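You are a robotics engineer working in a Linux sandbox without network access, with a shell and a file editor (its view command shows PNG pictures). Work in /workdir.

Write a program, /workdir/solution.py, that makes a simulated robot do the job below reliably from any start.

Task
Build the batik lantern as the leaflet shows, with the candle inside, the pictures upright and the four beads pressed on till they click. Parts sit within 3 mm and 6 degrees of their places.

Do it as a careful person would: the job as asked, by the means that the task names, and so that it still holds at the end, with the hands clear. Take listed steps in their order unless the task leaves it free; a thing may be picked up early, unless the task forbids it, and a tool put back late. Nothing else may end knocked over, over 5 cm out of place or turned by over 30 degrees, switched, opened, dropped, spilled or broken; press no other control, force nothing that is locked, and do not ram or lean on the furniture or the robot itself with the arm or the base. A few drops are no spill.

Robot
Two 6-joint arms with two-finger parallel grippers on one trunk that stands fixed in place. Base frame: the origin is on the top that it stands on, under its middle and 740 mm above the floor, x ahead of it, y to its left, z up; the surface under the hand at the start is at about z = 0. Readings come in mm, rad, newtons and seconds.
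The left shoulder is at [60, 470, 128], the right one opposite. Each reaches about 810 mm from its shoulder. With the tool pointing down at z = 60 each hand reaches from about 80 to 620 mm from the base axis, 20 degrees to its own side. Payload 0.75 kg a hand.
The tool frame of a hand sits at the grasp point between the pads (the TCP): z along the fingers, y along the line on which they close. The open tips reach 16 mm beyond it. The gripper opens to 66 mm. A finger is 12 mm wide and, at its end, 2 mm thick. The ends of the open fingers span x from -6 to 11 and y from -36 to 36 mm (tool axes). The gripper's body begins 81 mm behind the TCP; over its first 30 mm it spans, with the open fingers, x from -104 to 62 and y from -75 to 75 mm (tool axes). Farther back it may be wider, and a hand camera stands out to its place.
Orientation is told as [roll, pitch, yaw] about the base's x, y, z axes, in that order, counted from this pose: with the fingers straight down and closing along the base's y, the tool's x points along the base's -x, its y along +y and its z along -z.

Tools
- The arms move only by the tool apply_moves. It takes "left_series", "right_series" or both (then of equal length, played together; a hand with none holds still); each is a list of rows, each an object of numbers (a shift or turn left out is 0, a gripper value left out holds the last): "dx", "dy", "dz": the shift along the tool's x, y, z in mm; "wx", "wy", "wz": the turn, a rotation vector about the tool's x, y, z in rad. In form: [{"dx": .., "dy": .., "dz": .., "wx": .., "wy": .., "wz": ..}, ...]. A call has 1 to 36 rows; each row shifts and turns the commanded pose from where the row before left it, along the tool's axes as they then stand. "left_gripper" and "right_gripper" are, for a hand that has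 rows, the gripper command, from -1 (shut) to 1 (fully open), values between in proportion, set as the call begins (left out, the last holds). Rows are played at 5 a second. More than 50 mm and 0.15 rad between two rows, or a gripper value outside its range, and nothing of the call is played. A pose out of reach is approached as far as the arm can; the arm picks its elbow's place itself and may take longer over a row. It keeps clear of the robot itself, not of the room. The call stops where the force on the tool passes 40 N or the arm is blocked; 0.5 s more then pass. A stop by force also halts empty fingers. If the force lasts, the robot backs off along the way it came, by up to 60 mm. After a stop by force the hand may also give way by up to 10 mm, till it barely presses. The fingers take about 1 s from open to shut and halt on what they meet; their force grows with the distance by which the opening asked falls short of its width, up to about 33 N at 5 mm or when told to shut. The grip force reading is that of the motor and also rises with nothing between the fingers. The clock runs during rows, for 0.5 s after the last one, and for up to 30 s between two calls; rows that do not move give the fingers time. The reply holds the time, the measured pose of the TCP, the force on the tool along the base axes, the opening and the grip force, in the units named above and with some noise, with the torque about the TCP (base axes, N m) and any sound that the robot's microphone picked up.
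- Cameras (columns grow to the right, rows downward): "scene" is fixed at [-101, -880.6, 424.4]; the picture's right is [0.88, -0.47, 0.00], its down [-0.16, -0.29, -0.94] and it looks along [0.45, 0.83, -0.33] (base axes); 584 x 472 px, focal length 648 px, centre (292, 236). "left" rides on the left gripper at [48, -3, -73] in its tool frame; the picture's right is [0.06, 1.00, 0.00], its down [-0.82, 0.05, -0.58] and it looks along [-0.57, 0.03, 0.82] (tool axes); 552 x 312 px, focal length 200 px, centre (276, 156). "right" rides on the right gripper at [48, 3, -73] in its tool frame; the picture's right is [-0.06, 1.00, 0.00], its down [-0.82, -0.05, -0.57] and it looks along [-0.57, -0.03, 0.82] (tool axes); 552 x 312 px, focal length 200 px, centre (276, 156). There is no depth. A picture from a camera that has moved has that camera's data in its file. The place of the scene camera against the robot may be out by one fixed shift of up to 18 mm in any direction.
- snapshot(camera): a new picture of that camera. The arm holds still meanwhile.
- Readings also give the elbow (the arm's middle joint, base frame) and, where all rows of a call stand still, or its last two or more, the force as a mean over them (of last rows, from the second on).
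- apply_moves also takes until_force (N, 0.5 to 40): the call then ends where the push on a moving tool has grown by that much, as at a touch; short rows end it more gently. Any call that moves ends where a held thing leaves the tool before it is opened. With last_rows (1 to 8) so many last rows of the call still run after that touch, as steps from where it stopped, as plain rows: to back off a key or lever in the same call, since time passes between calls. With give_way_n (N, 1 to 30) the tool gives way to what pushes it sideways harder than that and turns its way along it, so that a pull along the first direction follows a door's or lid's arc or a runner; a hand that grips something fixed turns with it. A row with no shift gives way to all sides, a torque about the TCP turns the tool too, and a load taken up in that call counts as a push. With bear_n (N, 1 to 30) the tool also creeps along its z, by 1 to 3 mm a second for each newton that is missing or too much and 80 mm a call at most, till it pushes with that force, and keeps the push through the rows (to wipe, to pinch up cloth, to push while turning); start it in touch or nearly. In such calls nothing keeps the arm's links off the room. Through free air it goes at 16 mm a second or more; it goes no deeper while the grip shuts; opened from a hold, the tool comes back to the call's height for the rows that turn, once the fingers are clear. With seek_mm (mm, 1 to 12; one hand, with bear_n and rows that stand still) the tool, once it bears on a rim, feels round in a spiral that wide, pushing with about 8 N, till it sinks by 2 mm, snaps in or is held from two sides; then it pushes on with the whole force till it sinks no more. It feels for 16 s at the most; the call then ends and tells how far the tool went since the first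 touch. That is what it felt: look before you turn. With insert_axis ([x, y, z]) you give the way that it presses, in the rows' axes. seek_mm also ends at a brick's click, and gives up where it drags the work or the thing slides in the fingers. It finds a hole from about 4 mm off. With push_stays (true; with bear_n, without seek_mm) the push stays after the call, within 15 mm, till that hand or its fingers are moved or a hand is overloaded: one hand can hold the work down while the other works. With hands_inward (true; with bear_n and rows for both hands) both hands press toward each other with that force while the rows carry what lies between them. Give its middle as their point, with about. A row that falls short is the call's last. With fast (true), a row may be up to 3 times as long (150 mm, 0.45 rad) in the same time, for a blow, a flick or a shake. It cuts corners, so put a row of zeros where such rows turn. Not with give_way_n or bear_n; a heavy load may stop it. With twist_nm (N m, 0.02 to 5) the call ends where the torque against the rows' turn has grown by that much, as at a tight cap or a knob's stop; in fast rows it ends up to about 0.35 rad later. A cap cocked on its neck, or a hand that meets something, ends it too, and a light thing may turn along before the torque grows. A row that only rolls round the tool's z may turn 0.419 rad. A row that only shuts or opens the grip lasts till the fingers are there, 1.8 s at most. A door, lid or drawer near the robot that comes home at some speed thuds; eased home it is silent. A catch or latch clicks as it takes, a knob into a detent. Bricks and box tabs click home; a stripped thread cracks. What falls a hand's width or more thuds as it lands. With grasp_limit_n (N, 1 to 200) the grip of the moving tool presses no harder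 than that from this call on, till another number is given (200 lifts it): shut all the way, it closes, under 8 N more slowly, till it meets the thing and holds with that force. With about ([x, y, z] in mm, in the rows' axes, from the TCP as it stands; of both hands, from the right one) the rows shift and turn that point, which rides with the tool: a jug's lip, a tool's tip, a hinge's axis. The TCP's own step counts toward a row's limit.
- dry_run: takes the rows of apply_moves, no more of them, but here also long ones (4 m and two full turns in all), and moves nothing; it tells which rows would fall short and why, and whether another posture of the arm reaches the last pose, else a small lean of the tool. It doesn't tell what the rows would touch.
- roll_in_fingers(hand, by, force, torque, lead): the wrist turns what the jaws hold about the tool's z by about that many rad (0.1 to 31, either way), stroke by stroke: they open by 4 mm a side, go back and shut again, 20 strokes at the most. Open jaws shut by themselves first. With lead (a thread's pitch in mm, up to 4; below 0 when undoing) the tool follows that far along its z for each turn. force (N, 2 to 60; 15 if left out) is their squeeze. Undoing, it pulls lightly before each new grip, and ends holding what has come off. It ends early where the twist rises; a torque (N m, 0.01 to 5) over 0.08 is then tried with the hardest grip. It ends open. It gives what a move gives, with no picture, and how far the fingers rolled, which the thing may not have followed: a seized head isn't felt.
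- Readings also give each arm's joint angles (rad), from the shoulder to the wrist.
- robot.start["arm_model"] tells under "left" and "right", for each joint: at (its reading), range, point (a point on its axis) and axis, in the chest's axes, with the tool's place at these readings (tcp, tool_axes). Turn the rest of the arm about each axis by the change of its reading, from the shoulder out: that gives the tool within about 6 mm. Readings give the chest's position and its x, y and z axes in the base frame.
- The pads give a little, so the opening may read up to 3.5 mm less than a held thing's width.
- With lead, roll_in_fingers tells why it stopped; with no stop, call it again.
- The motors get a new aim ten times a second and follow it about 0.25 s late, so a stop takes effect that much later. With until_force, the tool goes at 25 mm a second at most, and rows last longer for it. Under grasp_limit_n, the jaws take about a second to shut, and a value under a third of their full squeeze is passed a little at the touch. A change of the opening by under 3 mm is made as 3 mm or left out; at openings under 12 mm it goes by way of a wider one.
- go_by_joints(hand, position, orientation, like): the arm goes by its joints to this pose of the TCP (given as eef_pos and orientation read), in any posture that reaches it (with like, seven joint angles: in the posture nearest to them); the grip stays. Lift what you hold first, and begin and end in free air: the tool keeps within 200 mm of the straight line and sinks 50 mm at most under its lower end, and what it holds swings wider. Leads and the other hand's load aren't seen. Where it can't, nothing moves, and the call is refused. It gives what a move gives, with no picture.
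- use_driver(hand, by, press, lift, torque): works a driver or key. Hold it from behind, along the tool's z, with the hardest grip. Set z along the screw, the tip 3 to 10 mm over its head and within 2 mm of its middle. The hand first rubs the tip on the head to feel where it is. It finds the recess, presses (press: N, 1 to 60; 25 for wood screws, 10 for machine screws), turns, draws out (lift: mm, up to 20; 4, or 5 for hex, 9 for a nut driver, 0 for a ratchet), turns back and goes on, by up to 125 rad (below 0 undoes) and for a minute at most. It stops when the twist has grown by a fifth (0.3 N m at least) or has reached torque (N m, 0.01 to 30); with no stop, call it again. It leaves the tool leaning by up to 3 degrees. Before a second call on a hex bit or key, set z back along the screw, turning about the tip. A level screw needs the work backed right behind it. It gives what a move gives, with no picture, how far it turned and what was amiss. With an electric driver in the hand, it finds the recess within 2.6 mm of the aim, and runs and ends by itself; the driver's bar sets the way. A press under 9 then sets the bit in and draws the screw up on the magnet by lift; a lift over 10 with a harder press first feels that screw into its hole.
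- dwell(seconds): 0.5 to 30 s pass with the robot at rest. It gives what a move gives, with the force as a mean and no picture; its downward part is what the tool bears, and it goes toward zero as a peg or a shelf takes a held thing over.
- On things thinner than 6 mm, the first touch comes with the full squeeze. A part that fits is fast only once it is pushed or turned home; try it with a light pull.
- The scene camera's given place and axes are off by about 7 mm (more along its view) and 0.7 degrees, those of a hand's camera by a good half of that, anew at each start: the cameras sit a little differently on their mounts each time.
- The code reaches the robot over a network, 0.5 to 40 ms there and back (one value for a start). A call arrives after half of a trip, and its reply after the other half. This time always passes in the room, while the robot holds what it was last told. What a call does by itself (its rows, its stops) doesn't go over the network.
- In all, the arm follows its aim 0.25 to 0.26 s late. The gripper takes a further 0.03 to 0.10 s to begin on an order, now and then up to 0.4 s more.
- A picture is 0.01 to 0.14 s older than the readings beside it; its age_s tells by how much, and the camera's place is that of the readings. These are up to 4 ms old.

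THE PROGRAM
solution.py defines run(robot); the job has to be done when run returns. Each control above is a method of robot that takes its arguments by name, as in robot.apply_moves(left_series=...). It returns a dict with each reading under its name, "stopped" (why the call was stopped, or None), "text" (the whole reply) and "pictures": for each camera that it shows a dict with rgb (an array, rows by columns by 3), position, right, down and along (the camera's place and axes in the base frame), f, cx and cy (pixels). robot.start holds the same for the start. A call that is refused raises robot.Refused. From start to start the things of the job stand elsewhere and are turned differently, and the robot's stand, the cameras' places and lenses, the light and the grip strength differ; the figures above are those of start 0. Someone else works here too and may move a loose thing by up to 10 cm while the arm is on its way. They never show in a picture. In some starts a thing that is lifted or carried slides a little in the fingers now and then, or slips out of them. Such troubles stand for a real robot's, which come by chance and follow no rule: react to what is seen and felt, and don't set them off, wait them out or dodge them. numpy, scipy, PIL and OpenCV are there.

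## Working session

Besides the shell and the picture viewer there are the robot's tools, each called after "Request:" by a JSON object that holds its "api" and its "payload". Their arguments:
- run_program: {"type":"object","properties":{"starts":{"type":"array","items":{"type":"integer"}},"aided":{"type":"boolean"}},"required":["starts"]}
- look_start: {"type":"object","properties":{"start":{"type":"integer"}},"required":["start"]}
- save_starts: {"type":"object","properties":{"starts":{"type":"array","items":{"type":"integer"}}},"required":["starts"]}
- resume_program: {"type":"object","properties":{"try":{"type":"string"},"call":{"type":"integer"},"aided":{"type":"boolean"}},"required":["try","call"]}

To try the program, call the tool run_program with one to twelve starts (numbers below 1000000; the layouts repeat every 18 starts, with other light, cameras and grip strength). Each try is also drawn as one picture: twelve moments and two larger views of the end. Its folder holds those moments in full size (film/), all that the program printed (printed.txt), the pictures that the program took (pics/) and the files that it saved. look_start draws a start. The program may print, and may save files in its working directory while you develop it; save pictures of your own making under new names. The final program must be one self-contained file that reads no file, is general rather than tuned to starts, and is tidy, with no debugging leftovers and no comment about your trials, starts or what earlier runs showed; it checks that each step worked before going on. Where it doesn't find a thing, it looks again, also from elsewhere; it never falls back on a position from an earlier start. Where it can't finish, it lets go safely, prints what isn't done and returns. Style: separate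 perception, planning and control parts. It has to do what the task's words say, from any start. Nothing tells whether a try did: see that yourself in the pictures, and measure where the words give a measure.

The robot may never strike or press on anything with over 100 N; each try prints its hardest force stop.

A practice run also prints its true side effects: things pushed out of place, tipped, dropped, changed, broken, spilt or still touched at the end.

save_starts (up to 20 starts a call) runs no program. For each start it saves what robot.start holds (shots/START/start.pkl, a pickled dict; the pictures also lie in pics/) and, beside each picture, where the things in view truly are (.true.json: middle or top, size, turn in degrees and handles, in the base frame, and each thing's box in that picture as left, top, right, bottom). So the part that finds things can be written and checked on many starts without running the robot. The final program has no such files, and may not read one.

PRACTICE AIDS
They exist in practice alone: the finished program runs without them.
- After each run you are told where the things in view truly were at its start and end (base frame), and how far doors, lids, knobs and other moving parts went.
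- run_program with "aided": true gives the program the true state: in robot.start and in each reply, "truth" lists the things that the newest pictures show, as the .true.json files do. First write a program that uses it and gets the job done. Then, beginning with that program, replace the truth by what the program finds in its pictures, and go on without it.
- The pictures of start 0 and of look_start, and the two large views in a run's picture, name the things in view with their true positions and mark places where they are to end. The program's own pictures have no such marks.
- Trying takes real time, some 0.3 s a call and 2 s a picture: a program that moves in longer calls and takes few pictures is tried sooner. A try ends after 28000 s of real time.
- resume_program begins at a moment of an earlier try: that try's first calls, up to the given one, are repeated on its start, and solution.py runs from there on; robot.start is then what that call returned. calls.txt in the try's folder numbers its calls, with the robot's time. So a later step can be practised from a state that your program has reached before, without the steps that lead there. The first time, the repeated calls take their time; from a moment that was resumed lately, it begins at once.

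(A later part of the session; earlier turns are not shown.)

View /workdir/v/a.png

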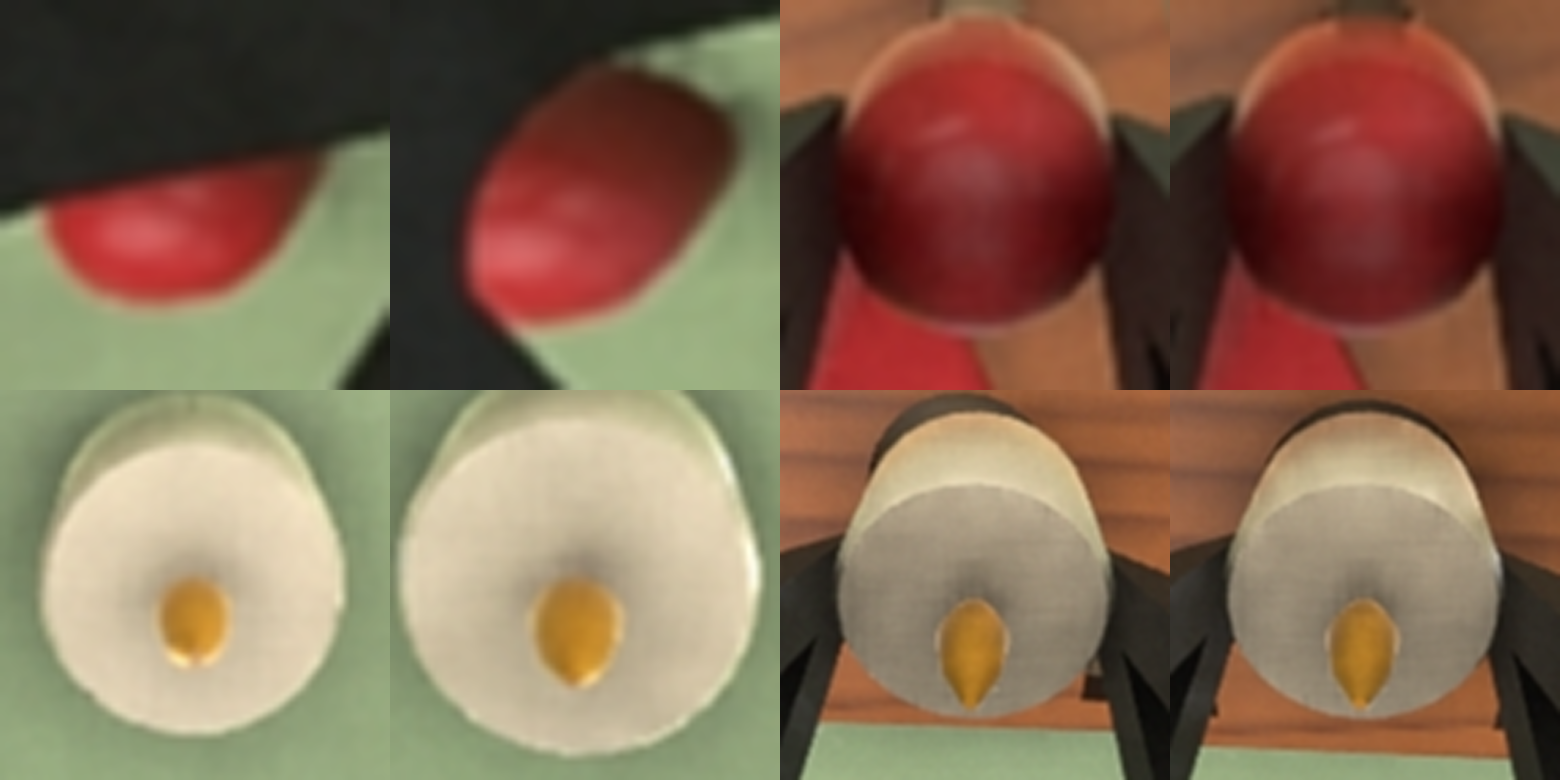

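```bash
cd /workdir && ls -la . src dev runs | head -120 && wc -l src/*.py && cat src/a_geometry.py src/b_shapes.py src/c_parts.py
```

```text
.:
total 40
drwxr-xr-x  9 agent agent 4096 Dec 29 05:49 .
drwxr-xr-x 22 root  root  4096 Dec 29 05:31 ..
drwxr-xr-x  3 agent agent 4096 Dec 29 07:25 dev
drwxr-xr-x  2 agent agent 4096 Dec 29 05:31 pics
drwxr-xr-x 28 agent agent 4096 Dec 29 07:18 runs
drwxr-xr-x 20 agent agent 4096 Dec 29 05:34 shots
-rw-r--r--  1 agent agent 2774 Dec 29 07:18 solution.py
drwxr-xr-x  2 agent agent 4096 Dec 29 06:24 src
drwxr-xr-x  3 agent agent 4096 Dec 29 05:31 start0
drwxr-xr-x  2 agent agent 4096 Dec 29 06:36 v

dev:
total 220280
drwxr-xr-x 3 agent agent      4096 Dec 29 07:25 .
drwxr-xr-x 9 agent agent      4096 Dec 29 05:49 ..
drwxr-xr-x 2 agent agent      4096 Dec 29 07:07 __pycache__
-rw-r--r-- 1 agent agent      2686 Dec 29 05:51 calib.py
-rw-r--r-- 1 agent agent      1484 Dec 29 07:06 ck.py
-rw-r--r-- 1 agent agent   1930010 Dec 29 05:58 d007.pkl
-rw-r--r-- 1 agent agent 223489078 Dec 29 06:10 d10.pkl
-rw-r--r-- 1 agent agent      1533 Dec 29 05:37 layouts.py
-rw-r--r-- 1 agent agent      1138 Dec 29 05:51 load.py
-rw-r--r-- 1 agent agent       720 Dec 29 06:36 p1.py
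-rw-r--r-- 1 agent agent       278 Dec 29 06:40 p2.py
-rw-r--r-- 1 agent agent      4141 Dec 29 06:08 parts.py
-rw-r--r-- 1 agent agent       503 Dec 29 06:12 rec.py
-rw-r--r-- 1 agent agent       908 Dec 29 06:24 rp.py
-rw-r--r-- 1 agent agent       899 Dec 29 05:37 sheet.py
-rw-r--r-- 1 agent agent      1890 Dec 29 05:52 t1.py
-rw-r--r-- 1 agent agent      1410 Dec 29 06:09 t10.py
-rw-r--r-- 1 agent agent      1836 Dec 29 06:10 t11.py
-rw-r--r-- 1 agent agent      1161 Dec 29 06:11 t12.py
-rw-r--r-- 1 agent agent       609 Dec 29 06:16 t13.py
-rw-r--r-- 1 agent agent      1103 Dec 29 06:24 t14.py
-rw-r--r-- 1 agent agent       610 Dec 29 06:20 t15.py
-rw-r--r-- 1 agent agent       725 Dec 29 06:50 t16.py
-rw-r--r-- 1 agent agent       528 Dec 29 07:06 t17.py
-rw-r--r-- 1 agent agent       816 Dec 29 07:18 t18.py
-rw-r--r-- 1 agent agent      1001 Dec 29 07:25 t19.py
-rw-r--r-- 1 agent agent      1287 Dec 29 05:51 t2.py
-rw-r--r-- 1 agent agent      1174 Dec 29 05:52 t3.py
-rw-r--r-- 1 agent agent      1251 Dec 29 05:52 t4.py
-rw-r--r-- 1 agent agent       722 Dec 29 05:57 t5.py
-rw-r--r-- 1 agent agent      1862 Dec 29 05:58 t6.py
-rw-r--r-- 1 agent agent      1094 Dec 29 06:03 t7.py
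-rw-r--r-- 1 agent agent      2812 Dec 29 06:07 t8.py
-rw-r--r-- 1 agent agent      3145 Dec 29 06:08 t9.py
-rw-r--r-- 1 agent agent      4084 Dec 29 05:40 xlib.py

runs:
total 112
drwxr-xr-x 28 agent agent 4096 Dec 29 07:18 .
drwxr-xr-x  9 agent agent 4096 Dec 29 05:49 ..
drwxr-xr-x  3 agent agent 4096 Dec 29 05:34 002_start1
drwxr-xr-x  4 agent agent 4096 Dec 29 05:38 003_start2
drwxr-xr-x  4 agent agent 4096 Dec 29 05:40 004_start2
drwxr-xr-x  4 agent agent 4096 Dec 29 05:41 005_start9
drwxr-xr-x  4 agent agent 4096 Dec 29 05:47 006_start1
drwxr-xr-x  4 agent agent 4096 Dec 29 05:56 007_start17
drwxr-xr-x  4 agent agent 4096 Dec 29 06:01 008_start17
drwxr-xr-x  4 agent agent 4096 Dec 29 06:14 009_start3
drwxr-xr-x  4 agent agent 4096 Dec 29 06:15 010_start0
drwxr-xr-x  4 agent agent 4096 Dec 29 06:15 010_start11
drwxr-xr-x  4 agent agent 4096 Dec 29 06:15 010_start14
drwxr-xr-x  4 agent agent 4096 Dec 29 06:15 010_start4
drwxr-xr-x  4 agent agent 4096 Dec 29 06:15 010_start7
drwxr-xr-x  4 agent agent 4096 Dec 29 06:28 011_start1
drwxr-xr-x  4 agent agent 4096 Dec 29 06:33 012_start1
drwxr-xr-x  4 agent agent 4096 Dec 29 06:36 013_start1
drwxr-xr-x  4 agent agent 4096 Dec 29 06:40 014_start1
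drwxr-xr-x  4 agent agent 4096 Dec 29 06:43 015_start1
drwxr-xr-x  4 agent agent 4096 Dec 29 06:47 016_start1
drwxr-xr-x  4 agent agent 4096 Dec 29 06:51 017_start3
drwxr-xr-x  4 agent agent 4096 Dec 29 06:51 017_start8
drwxr-xr-x  4 agent agent 4096 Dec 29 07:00 018_start1
drwxr-xr-x  4 agent agent 4096 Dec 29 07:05 019_start1
drwxr-xr-x  4 agent agent 4096 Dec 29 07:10 020_start1
drwxr-xr-x  4 agent agent 4096 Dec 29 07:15 021_start1
drwxr-xr-x  4 agent agent 4096 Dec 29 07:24 022_start1

src:
total 88
drwxr-xr-x 2 agent agent  4096 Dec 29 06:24 .
drwxr-xr-x 9 agent agent  4096 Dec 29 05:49 ..
-rw-r--r-- 1 agent agent  2235 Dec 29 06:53 a_geometry.py
-rw-r--r-- 1 agent agent  3455 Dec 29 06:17 b_shapes.py
-rw-r--r-- 1 agent agent  4574 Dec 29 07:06 c_parts.py
-rw-r--r-- 1 agent agent 14789 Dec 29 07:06 d_fit.py
-rw-r--r-- 1 agent agent  4739 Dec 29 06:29 e_search.py
-rw-r--r-- 1 agent agent  6721 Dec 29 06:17 f_linkage.py
-rw-r--r-- 1 agent agent  7678 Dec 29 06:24 g_bench.py
-rw-r--r-- 1 agent agent  8032 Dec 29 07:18 h_plan.py
-rw-r--r-- 1 agent agent  6382 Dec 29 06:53 i_arm.py
-rw-r--r-- 1 agent agent  5212 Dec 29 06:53 j_job.py
   95 src/a_geometry.py
   79 src/b_shapes.py
  124 src/c_parts.py
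  301 src/d_fit.py
   82 src/e_search.py
  137 src/f_linkage.py
  162 src/g_bench.py
  182 src/h_plan.py
  141 src/i_arm.py
  109 src/j_job.py
 1412 total
import dataclasses
import functools
import itertools

import cv2
import numpy as np
from scipy.optimize import least_squares
from scipy.spatial import ConvexHull
from scipy.spatial.transform import Rotation


class Trouble(Exception):
    """A step did not work."""


# ======================================================================================
# Geometry: poses are 4 x 4 matrices, lengths are in mm and angles in rad.
# ======================================================================================

DEG = np.pi / 180
UP = np.array([0.0, 0.0, 1.0])
TOOL_DOWN = np.diag([-1.0, 1.0, -1.0, 1.0])


def shift(x=0.0, y=0.0, z=0.0):
    pose = np.eye(4)
    pose[:3, 3] = x, y, z
    return pose


def turn(x=0.0, y=0.0, z=0.0):
    """The pose that turns by the rotation vector (x, y, z)."""
    pose = np.eye(4)
    pose[:3, :3] = cv2.Rodrigues(np.array([x, y, z], float))[0]
    return pose


def from_vector(v):
    return shift(*v[:3]) @ turn(*v[3:])


def to_vector(pose):
    return np.r_[pose[:3, 3], Rotation.from_matrix(pose[:3, :3]).as_rotvec()]


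def inverse(pose):
    result = np.eye(4)
    result[:3, :3] = pose[:3, :3].T
    result[:3, 3] = -pose[:3, :3].T @ pose[:3, 3]
    return result


def apply(pose, points):
    return np.asarray(points, float) @ pose[:3, :3].T + pose[:3, 3]


def from_axes(axes, origin):
    pose = shift(*origin)
    pose[:3, :3] = Rotation.from_matrix(np.array(axes, float).T).as_matrix()
    return pose


def flat(x, y, yaw=0.0, z=0.0):
    return shift(x, y, z) @ turn(z=yaw)


def yaw_of(pose):
    return np.arctan2(pose[1, 0] - pose[0, 1], pose[0, 0] + pose[1, 1])


def tilt_of(pose):
    return np.arccos(np.clip(pose[2, 2], -1, 1))


def wrap(angle, period=2 * np.pi):
    return (angle + period / 2) % period - period / 2


def unit(v):
    v = np.asarray(v, float)
    return v / np.maximum(np.linalg.norm(v, axis=-1, keepdims=True), 1e-12)


def heading(angle):
    return np.array([np.cos(angle), np.sin(angle), 0.0])


def gap(a, b):
    """Distance and angle between two poses."""
    v = to_vector(inverse(a) @ b)
    return np.linalg.norm(v[:3]), np.linalg.norm(v[3:])


def blend(a, b, share):
    return a @ from_vector(share * to_vector(inverse(a) @ b))

# ======================================================================================
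# Perception, part 1: what the parts look like
# ======================================================================================

ANY, TABLE, ORANGE, BURNT, WOOD, END_GRAIN, PLY, RED, YELLOW, CREAM, PINK, BLUE, BLACK, PAPER = range(14)


def rectangle(length, width, radius=0.0, centre=(0.0, 0.0)):
    """Counter-clockwise outline, its corners rounded by radius."""
    points = []
    for k, (i, j) in enumerate([(1, 1), (-1, 1), (-1, -1), (1, -1)]):
        for angle in (k + np.linspace(0, 1, 5 if radius else 1)) * np.pi / 2:
            points.append([i * (length / 2 - radius) + radius * np.cos(angle),
                           j * (width / 2 - radius) + radius * np.sin(angle)])
    return np.array(points) + centre


def circle(radius, centre=(0.0, 0.0), count=24):
    angles = np.arange(count) * 2 * np.pi / count
    return radius * np.c_[np.cos(angles), np.sin(angles)] + centre


def ring(outline, z):
    return np.c_[outline, np.full(len(outline), float(z))]


class Shape:
    """Edges with the face to their left and right, and convex blocks that hide things."""

    def __init__(self):
        self.rows = []
        self.blocks = []
        self.boxes = np.zeros((0, 2, 3))

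    def edge(self, a, b, left, right, left_stuff, right_stuff):
        sharp = left @ right < np.cos(40 * DEG) or left_stuff != right_stuff
        self.rows.append(np.r_[a, b, left, right, left_stuff, right_stuff, sharp])

    def loft(self, rings, side, top=None, bottom=None):
        """Walls through rings that rise; a cap given as None leaves out that rim."""
        rings = np.array(rings)
        after = np.roll(rings, -1, axis=1)
        normals = unit(np.cross(after[1:] - rings[:-1], rings[1:] - after[:-1]))
        sides = np.broadcast_to(side, rings.shape[1])
        for k, stuff in enumerate(sides):
            for i, band in enumerate(normals):
                if np.cross(band[k - 1], band[k]) @ (rings[i + 1, k] - rings[i, k]) > 0:
                    self.edge(rings[i, k], rings[i + 1, k], band[k - 1], band[k], sides[k - 1], stuff)
                if i:
                    self.edge(rings[i, k], after[i, k], band[k], normals[i - 1, k], stuff, stuff)
            if top is not None:
                self.edge(rings[-1, k], after[-1, k], UP, normals[-1, k], top, stuff)
            if bottom is not None:
                self.edge(rings[0, k], after[0, k], normals[0, k], -UP, stuff, bottom)

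    def hole(self, outline, z, top):
        points = ring(outline[::-1], z)
        for a, b in zip(points, np.roll(points, -1, axis=0)):
            self.edge(a, b, UP, unit(np.cross(b - a, UP)), top, ANY)

    def block(self, *rings):
        points = np.vstack(rings)
        self.blocks.append(np.unique(ConvexHull(points).equations.round(5), axis=0))
        self.boxes = np.concatenate([self.boxes, [[points.min(0), points.max(0)]]])

    def slab(self, outline, height, side, top):
        rings = ring(outline, 0), ring(outline, height)
        self.loft(rings, side, top, BURNT)
        self.block(*rings)

    def lathe(self, profile, side, top=None, bottom=None, count=20):
        rings = [ring(circle(radius, count=count), z) for radius, z in profile]
        self.loft(rings, side, top, bottom)
        self.block(*rings)

    def edges(self):
        return np.array(self.rows).reshape(-1, 15)


# Each part's origin is the middle of its underside.
CORNERS = 42.0 * np.array([(-1, -1), (1, -1), (1, 1), (-1, 1)])
BASE_TOP = 18.0
FLOOR = 6.0
POST_SHOULDER = 116.5
POST_LENGTH = 132.5
PANE_WIDTH = 73.0
PANE_HEIGHT = 104.0
ROOF_PLATE = 6.0
POST_PLACES = [flat(x, 0, z=FLOOR) for x in (-82.5, -27.5, 27.5, 82.5)]
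PANE_PLACES = [flat(x, y, z=FLOOR) for x in (-50, 50) for y in (-27, 27)]
SOCKETS = [turn(z=k * np.pi / 2) @ shift(-42, -42, FLOOR) for k in range(4)]
SLOTS = [turn(z=k * np.pi / 2) @ shift(0, -42, BASE_TOP) for k in range(4)]
PAD = np.array([3.8, 0.0, 12.0])


def base_shape():
    shape = Shape()
    shape.slab(rectangle(124, 124, 8), BASE_TOP, BURNT, ORANGE)
    for outline in [circle(19.5, count=32)] + [rectangle(20.5, 20.5, centre=c) for c in CORNERS]:
        shape.hole(outline, BASE_TOP, ORANGE)
    return shape


def roof_shape():
    shape = Shape()
    shape.slab(rectangle(120, 120, 8), ROOF_PLATE, BURNT, ORANGE)
    for corner in CORNERS:
        shape.hole(circle(4.6, corner, 12), ROOF_PLATE, ORANGE)
    eaves = ring(rectangle(56, 56), 8)
    for a, b in zip(eaves, np.roll(eaves, -1, axis=0)):
        outward = unit(np.cross(b - a, UP))
        shape.edge(a, b, unit(outward + 1.3 * UP), outward, RED, ANY)
    shape.block(eaves, ring(rectangle(16, 16), 24))
    shape.lathe([(8.5, 24), (9.9, 29), (10.1, 38.7), (7, 44)], ANY, YELLOW)
    return shape


def post_shape():
    """A post's grooves open toward its x and its y."""
    shape = Shape()
    half, slit, root = 10, 2.35, 5.1
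    outline = np.array([(half, -half), (half, -slit), (root, -slit), (root, slit), (half, slit), (half, half),
                        (slit, half), (slit, root), (-slit, root), (-slit, half), (-half, half), (-half, -half)])
    sides = [WOOD, ANY, ANY, ANY, WOOD, WOOD, ANY, ANY, ANY, WOOD, WOOD, WOOD]
    shape.loft([ring(outline, 12), ring(outline, POST_SHOULDER)], sides, END_GRAIN)
    shape.loft([ring(rectangle(20, 20), 0), ring(rectangle(20, 20), 12)], WOOD, bottom=WOOD)
    shape.block(ring(outline, 0), ring(outline, POST_SHOULDER))
    shape.lathe([(4, POST_SHOULDER), (4, POST_LENGTH - 2.5), (2.5, POST_LENGTH)], ANY, END_GRAIN, count=12)
    return shape


def pane_shape(cloth):
    shape = Shape()
    outline = rectangle(PANE_WIDTH, 4)
    rings = ring(outline, 0), ring(outline, PANE_HEIGHT)
    shape.loft(rings, [WOOD, BURNT, WOOD, BURNT], BURNT, BURNT)
    shape.block(*rings)
    for side in (1, -1):
        window = np.array([(-side * x, 2 * side, z + PANE_HEIGHT / 2) for x, z in rectangle(55, 86)])
        facing = np.array([0.0, side, 0.0])
        for a, b in zip(window, np.roll(window, -1, axis=0)):
            shape.edge(a, b, facing, facing, cloth, WOOD)
    return shape


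def rack_shape(length, width, height):
    shape = Shape()
    shape.slab(rectangle(length, width, 6), height, BURNT, PLY)
    return shape


def candle_shape():
    shape = Shape()
    shape.lathe([(19, 0), (19, 30)], ANY, CREAM, ANY, 32)
    shape.block(ring(circle(4.5, count=8), 30), ring(circle(4.5, count=8), 40), [(0, 0, 49)])
    return shape


def bead_shape():
    shape = Shape()
    shape.lathe([(8.3, 0), (9.8, 4), (10.05, 11), (8.8, 15), (4.8, 18)], RED, bottom=RED, count=16)
    return shape


def finger_shape(side):
    """The finger on one side of the shut gripper, in the tool's axes."""
    shape = Shape()
    mirror = np.array([1, side, 1])
    lines = [((16.6, 19.7, -24), (8.8, 1.7, 16)), ((8.8, -0.1, 16), (-1.2, -0.1, 16)),
             ((-1.2, -0.1, 16), (-23, 5.9, -44))]
    for line in lines:
        a, b = (mirror * line)[::side]
        facing = unit((48, 0, -73) - a)
        shape.edge(a, b, facing, -facing, BLACK, ANY)
    tip = [(x, y, 16) for x in (-1.2, 8.8) for y in (-0.1, 1.7)]
    root = [(x, y, -50) for x in (-25.2, 21.8) for y in (6.5, 31.5)]
    knuckle = [(x, y, z) for x, z in circle(14.5, (17, -55), 12) for y in (6, 33)]
    carriage = [(x, y, -81) for x in (-27, 26) for y in (10, 33)]
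    shape.block(mirror * tip, mirror * root)
    shape.block(mirror * knuckle, mirror * carriage)
    return shape


def box_shape(low, high):
    shape = Shape()
    shape.block(list(itertools.product(*zip(low, high))))
    return shape


SHAPES = {
    "base": base_shape(),
    "roof": roof_shape(),
    "post": post_shape(),
    "flower pane": pane_shape(PINK),
    "fish pane": pane_shape(BLUE),
    "post rack": rack_shape(210, 52, 16),
    "pane rack": rack_shape(200, 90, 24),
    "candle": candle_shape(),
    "bead": bead_shape(),
}
FINGERS = {side: finger_shape(side) for side in (1, -1)}
```

```bash
cd /workdir && cat src/d_fit.py src/e_search.py
```

```text
# ======================================================================================
# Perception, part 2: pictures, and the fit of shapes to them
# ======================================================================================

# Mean and spread of log(R/G), log(B/G) and log(G), each taken against the green of the table.
COLOURS = {
    TABLE: ((0.0, 0.0, -0.1), (0.04, 0.04, 0.35)),
    ORANGE: ((0.58, -0.15, -0.45), (0.07, 0.14, 0.3)),
    BURNT: ((0.36, -0.04, -1.4), (0.12, 0.14, 0.45)),
    WOOD: ((0.27, -0.12, -0.5), (0.055, 0.09, 0.35)),
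    END_GRAIN: ((0.26, 0.02, -0.05), (0.045, 0.07, 0.28)),
    PLY: ((0.24, 0.08, 0.0), (0.045, 0.06, 0.3)),
    RED: ((1.15, 0.26, -1.1), (0.2, 0.09, 0.5)),
    YELLOW: ((0.38, -0.85, -0.2), (0.08, 0.25, 0.5)),
    CREAM: ((0.17, 0.08, 0.0), (0.045, 0.08, 0.45)),
    PINK: ((1.05, 0.62, -1.2), (0.15, 0.12, 0.4)),
    BLUE: ((-0.33, 0.82, -1.0), (0.15, 0.15, 0.4)),
    BLACK: ((0.1, 0.1, -1.7), (0.11, 0.16, 0.45)),
    PAPER: ((0.14, 0.22, -0.05), (0.04, 0.05, 0.3)),
}
COLOUR_MEAN = np.array([(0, 0, 0)] + [COLOURS[k][0] for k in sorted(COLOURS)], np.float32)
COLOUR_SPREAD = np.array([(1e3, 1e3, 1e3)] + [COLOURS[k][1] for k in sorted(COLOURS)], np.float32)
TABLE_GREEN = (143.0, 160.0, 121.0)
SAMPLE_STEP = 2.5
GRAZING = 0.07
EDGE_NOISE = 0.5
CAMERA_GAMMA = 2.2
EDGE_BLUR = 1.2


class Body:
    """A rigid thing; its pose is local to the parent that carries it, if it has one."""

    def __init__(self, name, shape=None, local=None, parent=None):
        self.name, self.shape, self.parent = name, shape, parent
        self.local = np.eye(4) if local is None else local

    @property
    def pose(self):
        return self.local if self.parent is None else self.parent.pose @ self.local

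    @pose.setter
    def pose(self, pose):
        self.local = pose if self.parent is None else inverse(self.parent.pose) @ pose

    @property
    def place(self):
        return self.pose[:3, 3]

    def attach(self, parent):
        pose = self.pose
        self.parent = parent
        self.pose = pose

    def chain(self):
        return [self] + (self.parent.chain() if self.parent else [])


def table_colour(rgb):
    """The colour of the table, as the commonest greenish one, or None if none shows."""
    pixels = rgb[::2, ::2].reshape(-1, 3) + 2.0
    red, blue = np.log(pixels[:, 0] / pixels[:, 1]), np.log(pixels[:, 2] / pixels[:, 1])
    green = (red < -0.02) & (red > -0.3) & (blue < -0.15) & (blue > -0.45) & (pixels[:, 1] > 70)
    return np.median(pixels[green], axis=0) if green.sum() > 300 else None


class View:
    """One picture, with the body that stands for its camera."""

    def __init__(self, picture, camera, fingers=()):
        self.camera, self.fingers = camera, fingers
        self.focal = picture["f"]
        self.centre = np.array([picture["cx"], picture["cy"]]) - 0.5
        self.size = np.array(picture["rgb"].shape[1::-1])
        green = table_colour(picture["rgb"])
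        green = TABLE_GREEN if green is None else green
        self.image = ((picture["rgb"] + 2.0) / green).astype(np.float32)
        self.colour = self.features(cv2.GaussianBlur(self.image, (0, 0), 0.6))
        self.likenesses = {}

    @staticmethod
    def features(image):
        log = np.log(np.maximum(image, 0.01))
        return np.stack([log[..., 0] - log[..., 1], log[..., 2] - log[..., 1], log[..., 1]], axis=-1)

    def likeness(self, stuff):
        """For each pixel, from 0 to 1, how well it matches a material."""
        if stuff not in self.likenesses:
            distance = (((self.colour - COLOUR_MEAN[stuff]) / COLOUR_SPREAD[stuff]) ** 2).sum(-1)
            self.likenesses[stuff] = 1 / (1 + (distance / 8) ** 3)
        return self.likenesses[stuff]

    def clear(self):
        """For each pixel, 1 where neither the fingers nor another black part of the robot is in the way."""
        columns, rows = np.meshgrid(*[np.arange(0, size, 4) + 1.5 for size in self.size])
        rays = np.c_[(np.c_[columns.ravel(), rows.ravel()] - self.centre) / self.focal, np.ones(rows.size)]
        covered = hidden(apply(self.camera.pose, 300 * rays), self.camera.place, self.fingers, margin=0.02)
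        clear = cv2.resize(1 - covered.reshape(rows.shape).astype(np.float32), tuple(self.size.tolist()))
        return clear * (1 - self.likeness(BLACK) * (self.colour[..., 2] < -0.9))

    def pixels(self, in_camera):
        return self.focal * in_camera[..., :2] / np.maximum(in_camera[..., 2:], 1.0) + self.centre

    def project(self, points):
        return self.pixels(apply(inverse(self.camera.pose), points))

    def inside(self, pixels, margin=0.0):
        return np.all((pixels >= margin) & (pixels <= self.size - 1 - margin), axis=-1)

    def on_level(self, pixels, height):
        """Where the rays through pixels meet a level plane."""
        pixels = np.asarray(pixels, float)
        rays = np.concatenate([(pixels - self.centre) / self.focal, np.ones(pixels.shape[:-1] + (1,))], -1)
        rays = rays @ self.camera.pose[:3, :3].T
        eye = self.camera.place
        return eye + rays * (height - eye[2]) / np.minimum(rays[..., 2:], -1e-3)


def hidden(points, eye, bodies, owner=None, margin=0.008):
    """Which points have a block between them and the eye; others' blocks grow by an angle."""
    result = np.zeros(len(points), bool)
    for body in bodies:
        to_body = inverse(body.pose)
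        start = apply(to_body, eye)
        rays = apply(to_body, points) - start
        ways = unit(rays)
        for planes, (low, high) in zip(body.shape.blocks, body.shape.boxes):
            middle = (low + high) / 2 - start
            radius = np.linalg.norm(high - low) / 2 + 5
            near = np.flatnonzero(~result & (middle @ middle - (ways @ middle) ** 2 < radius ** 2))
            if not len(near):
                continue
            grow = -0.3 if body is owner else margin * np.linalg.norm(middle)
            height = planes[:, :3] @ start + planes[:, 3] - grow
            slope = rays[near] @ planes[:, :3].T
            crossing = -height / np.where(np.abs(slope) < 1e-9, 1e-9, slope)
            enter = np.where(slope < 0, crossing, 0).max(1)
            leave = np.where(slope >= 0, crossing, 1).min(1)
            result[near] = enter < np.minimum(leave, 1)
    return result


def edge_samples(view, body, obstacles):
    """Visible points on a body's edges: local place, pixel, normal, and material on each side."""
    edges = body.shape.edges
    to_camera = inverse(view.camera.pose) @ body.pose
    eye = inverse(to_camera)[:3, 3]
    sight = unit(eye - (edges[:, 0:3] + edges[:, 3:6]) / 2)
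    facing = np.c_[(sight * edges[:, 6:9]).sum(1), (sight * edges[:, 9:12]).sum(1)]
    front = facing > 0
    shown = np.where(edges[:, 14] > 0, facing.max(1) > GRAZING, front[:, 0] != front[:, 1])
    a, b = apply(to_camera, edges[:, 0:3]), apply(to_camera, edges[:, 3:6])
    shown &= (a[:, 2] > 10) & (b[:, 2] > 10)
    edges, a, b = edges[shown], a[shown], b[shown]
    stuff = np.where(facing[shown] > GRAZING, edges[:, 12:14], ANY).astype(int)
    line = view.pixels(b) - view.pixels(a)
    length = np.minimum(np.linalg.norm(line, axis=1), 800)
    counts = np.diff(np.round(np.cumsum(np.r_[0, length]) / SAMPLE_STEP)).astype(int)
    index = np.repeat(np.arange(len(edges)), counts)
    share = (np.arange(len(index)) - np.repeat(np.cumsum(counts) - counts, counts) + 0.5) / counts[index]
    share = share * a[index, 2] / (share * a[index, 2] + (1 - share) * b[index, 2])
    points = edges[index, 0:3] + share[:, None] * (edges[index, 3:6] - edges[index, 0:3])
    pixels = view.pixels(apply(to_camera, points))
    keep = view.inside(pixels, 3)
    keep[keep] = ~hidden(apply(body.pose, points[keep]), view.camera.place, obstacles, body)
    normals = unit(line[index][:, ::-1] * (-1, 1))
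    return points[keep], pixels[keep], normals[keep], stuff[index][keep]


def find_edges(view, pixels, normals, stuff, reach):
    """Offset along each normal to the step in colour that fits best, and trust in it."""
    side = 4
    steps = np.arange(-int(2 * reach) - side, int(2 * reach) + side + 1) / 2
    along = normals[:, ::-1] * (1, -1)
    grid = (pixels[:, None] + steps[:, None] * normals[:, None]).astype(np.float32)
    profile = sum(cv2.remap(view.image, grid + np.float32(k * along[:, None]), None, cv2.INTER_CUBIC,
                            borderMode=cv2.BORDER_REPLICATE) for k in (-1.0, 0.0, 1.0)) / 3
    colour = view.features(profile)
    change = profile[:, 2:] - profile[:, :-2]
    change = (change[:, 2:] + 2 * change[:, 1:-1] + change[:, :-2]) / 4
    grey = change.mean(-1)
    strength = np.sqrt(grey ** 2 + 3 * ((change - grey[..., None]) ** 2).sum(-1))
    before, middle, after = strength[:, 1:-3], strength[:, 2:-2], strength[:, 3:-1]
    misfit = 0
    for k, beside in enumerate((colour[:, :-2 * side], colour[:, 2 * side:])):
        mean, spread = COLOUR_MEAN[stuff[:, k], None], COLOUR_SPREAD[stuff[:, k], None]
        misfit = misfit + (((beside - mean) / spread) ** 2).sum(-1)
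    trust = (middle >= before) * (middle > after) * np.clip(middle / 0.05 - 0.4, 0, 1) / (1 + (misfit / 14) ** 3)
    offsets = steps[side:-side]
    best = np.argmax(trust * np.sqrt(np.minimum(middle, 0.25)) * np.exp(-(offsets / reach) ** 2), axis=1)
    rows = np.arange(len(best))
    light = np.maximum(profile, 0) ** CAMERA_GAMMA
    window = light[rows[:, None], best[:, None] + np.arange(2 * side + 1)]
    step = window[:, -2:].mean(1) - window[:, :2].mean(1)
    step = step.mean(-1, keepdims=True) + 3 * (step - step.mean(-1, keepdims=True))
    slope = np.maximum((np.diff(window, axis=1) * step[:, None]).sum(-1), 0) + 1e-9
    places = np.arange(2 * side) / 2 - (side - 0.5) / 2
    middle = np.zeros(len(best))
    for _ in range(4):
        weights = slope * np.exp(-0.5 * ((places - middle[:, None]) / EDGE_BLUR) ** 2)
        middle = (weights * places).sum(1) / weights.sum(1)
    return offsets[best] + middle, trust[rows, best]


class Match:
    """Points on a body's edges and the lines in one view on which they were found."""

    def __init__(self, view, body, obstacles, reach):
        self.view, self.body = view, body
        self.points, pixels, self.normals, stuff = edge_samples(view, body, obstacles)
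        offsets, self.trust = np.zeros((2, 0))
        if len(pixels):
            offsets, self.trust = find_edges(view, pixels, self.normals, stuff, reach)
        self.found = (pixels * self.normals).sum(1) + offsets

    def errors(self):
        return self.found - (self.view.project(apply(self.body.pose, self.points)) * self.normals).sum(1)

    def slopes(self, moving):
        """How the projected points shift along their normals as each moving body shifts and turns."""
        world = apply(self.body.pose, self.points)
        camera = self.view.camera.pose
        seen = apply(inverse(camera), world)
        pull = np.c_[self.normals, -(self.normals * seen[:, :2]).sum(1) / seen[:, 2]]
        pull = pull * self.view.focal / seen[:, 2:] @ camera[:3, :3].T
        result = np.zeros((len(world), 6 * len(moving)))
        for k, body in enumerate(moving):
            sign = (body in self.body.chain()) - (body in self.view.camera.chain())
            if sign:
                local = pull @ body.pose[:3, :3]
                result[:, 6 * k:6 * k + 6] = sign * np.c_[local, np.cross(apply(inverse(body.pose), world), local)]
        return result

    def equations(self, moving, width):
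        """Information and pull of this match, with points far beyond width counting little."""
        errors, slopes = self.errors(), self.slopes(moving)
        weighted = slopes.T * self.trust / (1 + (errors / width) ** 2) / width ** 2
        return weighted @ slopes, weighted @ errors

    def support(self):
        return float((self.trust * (np.abs(self.errors()) < 0.9)).sum())


def spread(side, height=None, tilt=0.0, yaw=0.0):
    """How far a pose may be off, in mm and degrees, along its own axes."""
    return np.array([side, side, side if height is None else height, tilt * DEG, tilt * DEG, yaw * DEG])


class Fit:
    """Moves the free bodies, each within its spread, till the bodies' edges lie on those in the views."""

    def __init__(self, views, bodies, free, obstacles, reaches=(6, 4, 2.5, 2), priors=None):
        self.moving = list(free)
        self.priors = [(priors or {}).get(body, body.local) for body in self.moving]
        self.stiffness = np.concatenate([np.maximum(free[b], 1e-6) for b in self.moving]) ** -2.0
        for reach in reaches:
            self.matches = [Match(view, body, [*obstacles, *view.fingers], reach) for view in views for body in bodies]
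            for width in (reach / 2, reach / 3, reach / 4):
                self.step(max(width, EDGE_NOISE))

    def step(self, width):
        drift = np.concatenate([to_vector(inverse(p) @ b.local) for p, b in zip(self.priors, self.moving)])
        self.information = np.diag(self.stiffness)
        pull = -self.stiffness * drift
        for match in self.matches:
            information, more = match.equations(self.moving, width)
            self.information, pull = self.information + information, pull + more
        for body, change in zip(self.moving, np.linalg.solve(self.information, pull).reshape(-1, 6)):
            body.local = body.local @ from_vector(change)

    def of(self, body, view=None):
        """The matches of a body and of what it carries."""
        return [m for m in self.matches if body in m.body.chain() and view in (None, m.view)]

    def evidence(self, body, view=None):
        parts = [match.equations([body], EDGE_NOISE) for match in self.of(body, view)]
        return sum(part[0] for part in parts), sum(part[1] for part in parts)

    def count(self, body, view=None):
        return sum(len(match.points) for match in self.of(body, view))

    def support(self, body, view=None):
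        return sum(match.support() for match in self.of(body, view))

    def quality(self, body, view=None):
        """The share of a body's visible edges that was found where it should be."""
        return self.support(body, view) / (self.count(body, view) + 5)


class HandView(View):
    """A picture from a hand's camera, with the hand and its fingers as they then stood."""

    def __init__(self, picture, linkage, joints, hand, mount, opening):
        self.linkage, self.joints, self.hand = linkage, joints, hand
        fingers = [Body("finger", shape, shift(y=side * opening / 2), self.hand) for side, shape in FINGERS.items()]
        super().__init__(picture, Body("camera", local=mount, parent=self.hand), fingers)

    def reckon(self):
        self.hand.local = self.linkage.true_pose(self.joints)

# ======================================================================================
# Perception, part 3: the search for things on the table, by their colours seen from above
# ======================================================================================

CELL = 3.0
MAP_X, MAP_Y = np.arange(-75, 720, CELL), np.arange(-660, 660, CELL)
WOODEN = (PLY, WOOD, END_GRAIN)


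def square_frame(length, width, band):
    return [rectangle(length + 2 * band, width + 2 * band), rectangle(length + 8, width + 8)]


# Per kind: the range of turns to try, and layers. A layer gives materials, a height,
# and outlines between which these materials do and do not show.
TEMPLATES = {
    "base": (90, [((ORANGE,), BASE_TOP, [rectangle(116, 116), circle(22)], square_frame(124, 124, 20)),
                  ((ORANGE,), BASE_TOP, [circle(36), circle(22)], [circle(14)])]),
    "roof": (90, [((ORANGE,), ROOF_PLATE, [rectangle(112, 112), rectangle(60, 60)], square_frame(120, 120, 20)),
                  ((RED, YELLOW), 14, [rectangle(40, 40)], square_frame(60, 60, 24))]),
    "post rack": (180, [(WOODEN, 16, [rectangle(204, 46)], square_frame(210, 52, 20)),
                        ((WOOD,), 75, [rectangle(14, 14, centre=p[:2, 3]) for p in POST_PLACES],
                         [rectangle(240, 90), rectangle(200, 40)])]),
    "pane rack": (180, [(WOODEN + (PINK, BLUE), 24, [rectangle(194, 84)], square_frame(200, 90, 20)),
                        ((PINK, BLUE, YELLOW), 65, [rectangle(52, 9, centre=p[:2, 3]) for p in PANE_PLACES],
                         square_frame(190, 110, 20))]),
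    "candle": (0, [((CREAM, YELLOW, ORANGE), 30, [circle(16)], [circle(40), circle(26)])]),
    "bead": (0, [((RED,), 11, [circle(7.5)], [circle(26), circle(17)])]),
    "leaflet": (70, [((PAPER,), 0, [rectangle(30, 400, centre=(18, 0))], [rectangle(30, 400, centre=(-18, 0))]),
                     ((TABLE,), 0, [rectangle(20, 30, centre=(15, y)) for y in (-232, 232)],
                      [rectangle(20, 30, centre=(15, y)) for y in (-190, 190)])]),
}


class Plan:
    """Maps of the table, put together from views."""

    def __init__(self, views):
        self.views, self.maps = views, {}

    def map(self, stuffs, height):
        """For each cell, how much it looks like these materials at that height, and how well it was seen."""
        if (stuffs, height) not in self.maps:
            points = np.stack(np.broadcast_arrays(MAP_X[None], MAP_Y[:, None], height), -1)
            total, weight = 0.0, 0.0
            for view in self.views:
                seen = apply(inverse(view.camera.pose), points)
                likeness = np.max([view.likeness(stuff) for stuff in stuffs], axis=0)
                layers = cv2.remap(np.dstack([likeness * view.clear, view.clear]),
                                   view.pixels(seen).astype(np.float32), None, cv2.INTER_LINEAR)
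                closeness = (seen[..., 2] > 30) * (350 / np.linalg.norm(seen, axis=-1)) ** 3
                total, weight = total + closeness * layers[..., 0], weight + closeness * layers[..., 1]
            self.maps[stuffs, height] = ((total - 0.4 * weight) / (weight + 0.02)).astype(np.float32)
        return self.maps[stuffs, height]

    @staticmethod
    def stencil(outlines, yaw, half):
        image = np.zeros((2 * half + 1,) * 2, np.uint8)
        corners = [apply(turn(z=yaw), ring(outline, 0))[:, :2] / CELL + half for outline in outlines]
        cv2.fillPoly(image, [np.round(16 * c).astype(np.int32) for c in corners], 1, shift=4)
        return image.astype(np.float32) / image.sum()

    def find(self, kind, count=1, least=0.3):
        """The likeliest poses of a kind of thing, the best first."""
        span, layers = TEMPLATES[kind]
        yaws = np.arange(-span / 2, span / 2 + 1, 5) * DEG
        half = int(max(np.linalg.norm(o, axis=1).max() for layer in layers for o in layer[2] + layer[3]) / CELL) + 1
        best, best_yaw = np.full((2, len(MAP_Y), len(MAP_X)), -1.0)
        for yaw in yaws:
            score = sum(cv2.filter2D(self.map(stuffs, height), -1,
                                     self.stencil(shows, yaw, half) - self.stencil(lacks, yaw, half),
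                                     borderType=cv2.BORDER_CONSTANT)
                        for stuffs, height, shows, lacks in layers) / len(layers)
            best_yaw[score > best] = yaw
            best = np.maximum(best, score)
        found = []
        while len(found) < count and best.max() > least:
            row, column = np.unravel_index(best.argmax(), best.shape)
            found.append(flat(MAP_X[column], MAP_Y[row], best_yaw[row, column]))
            cv2.circle(best, (int(column), int(row)), int(0.7 * half), -1, -1)
        return found
```

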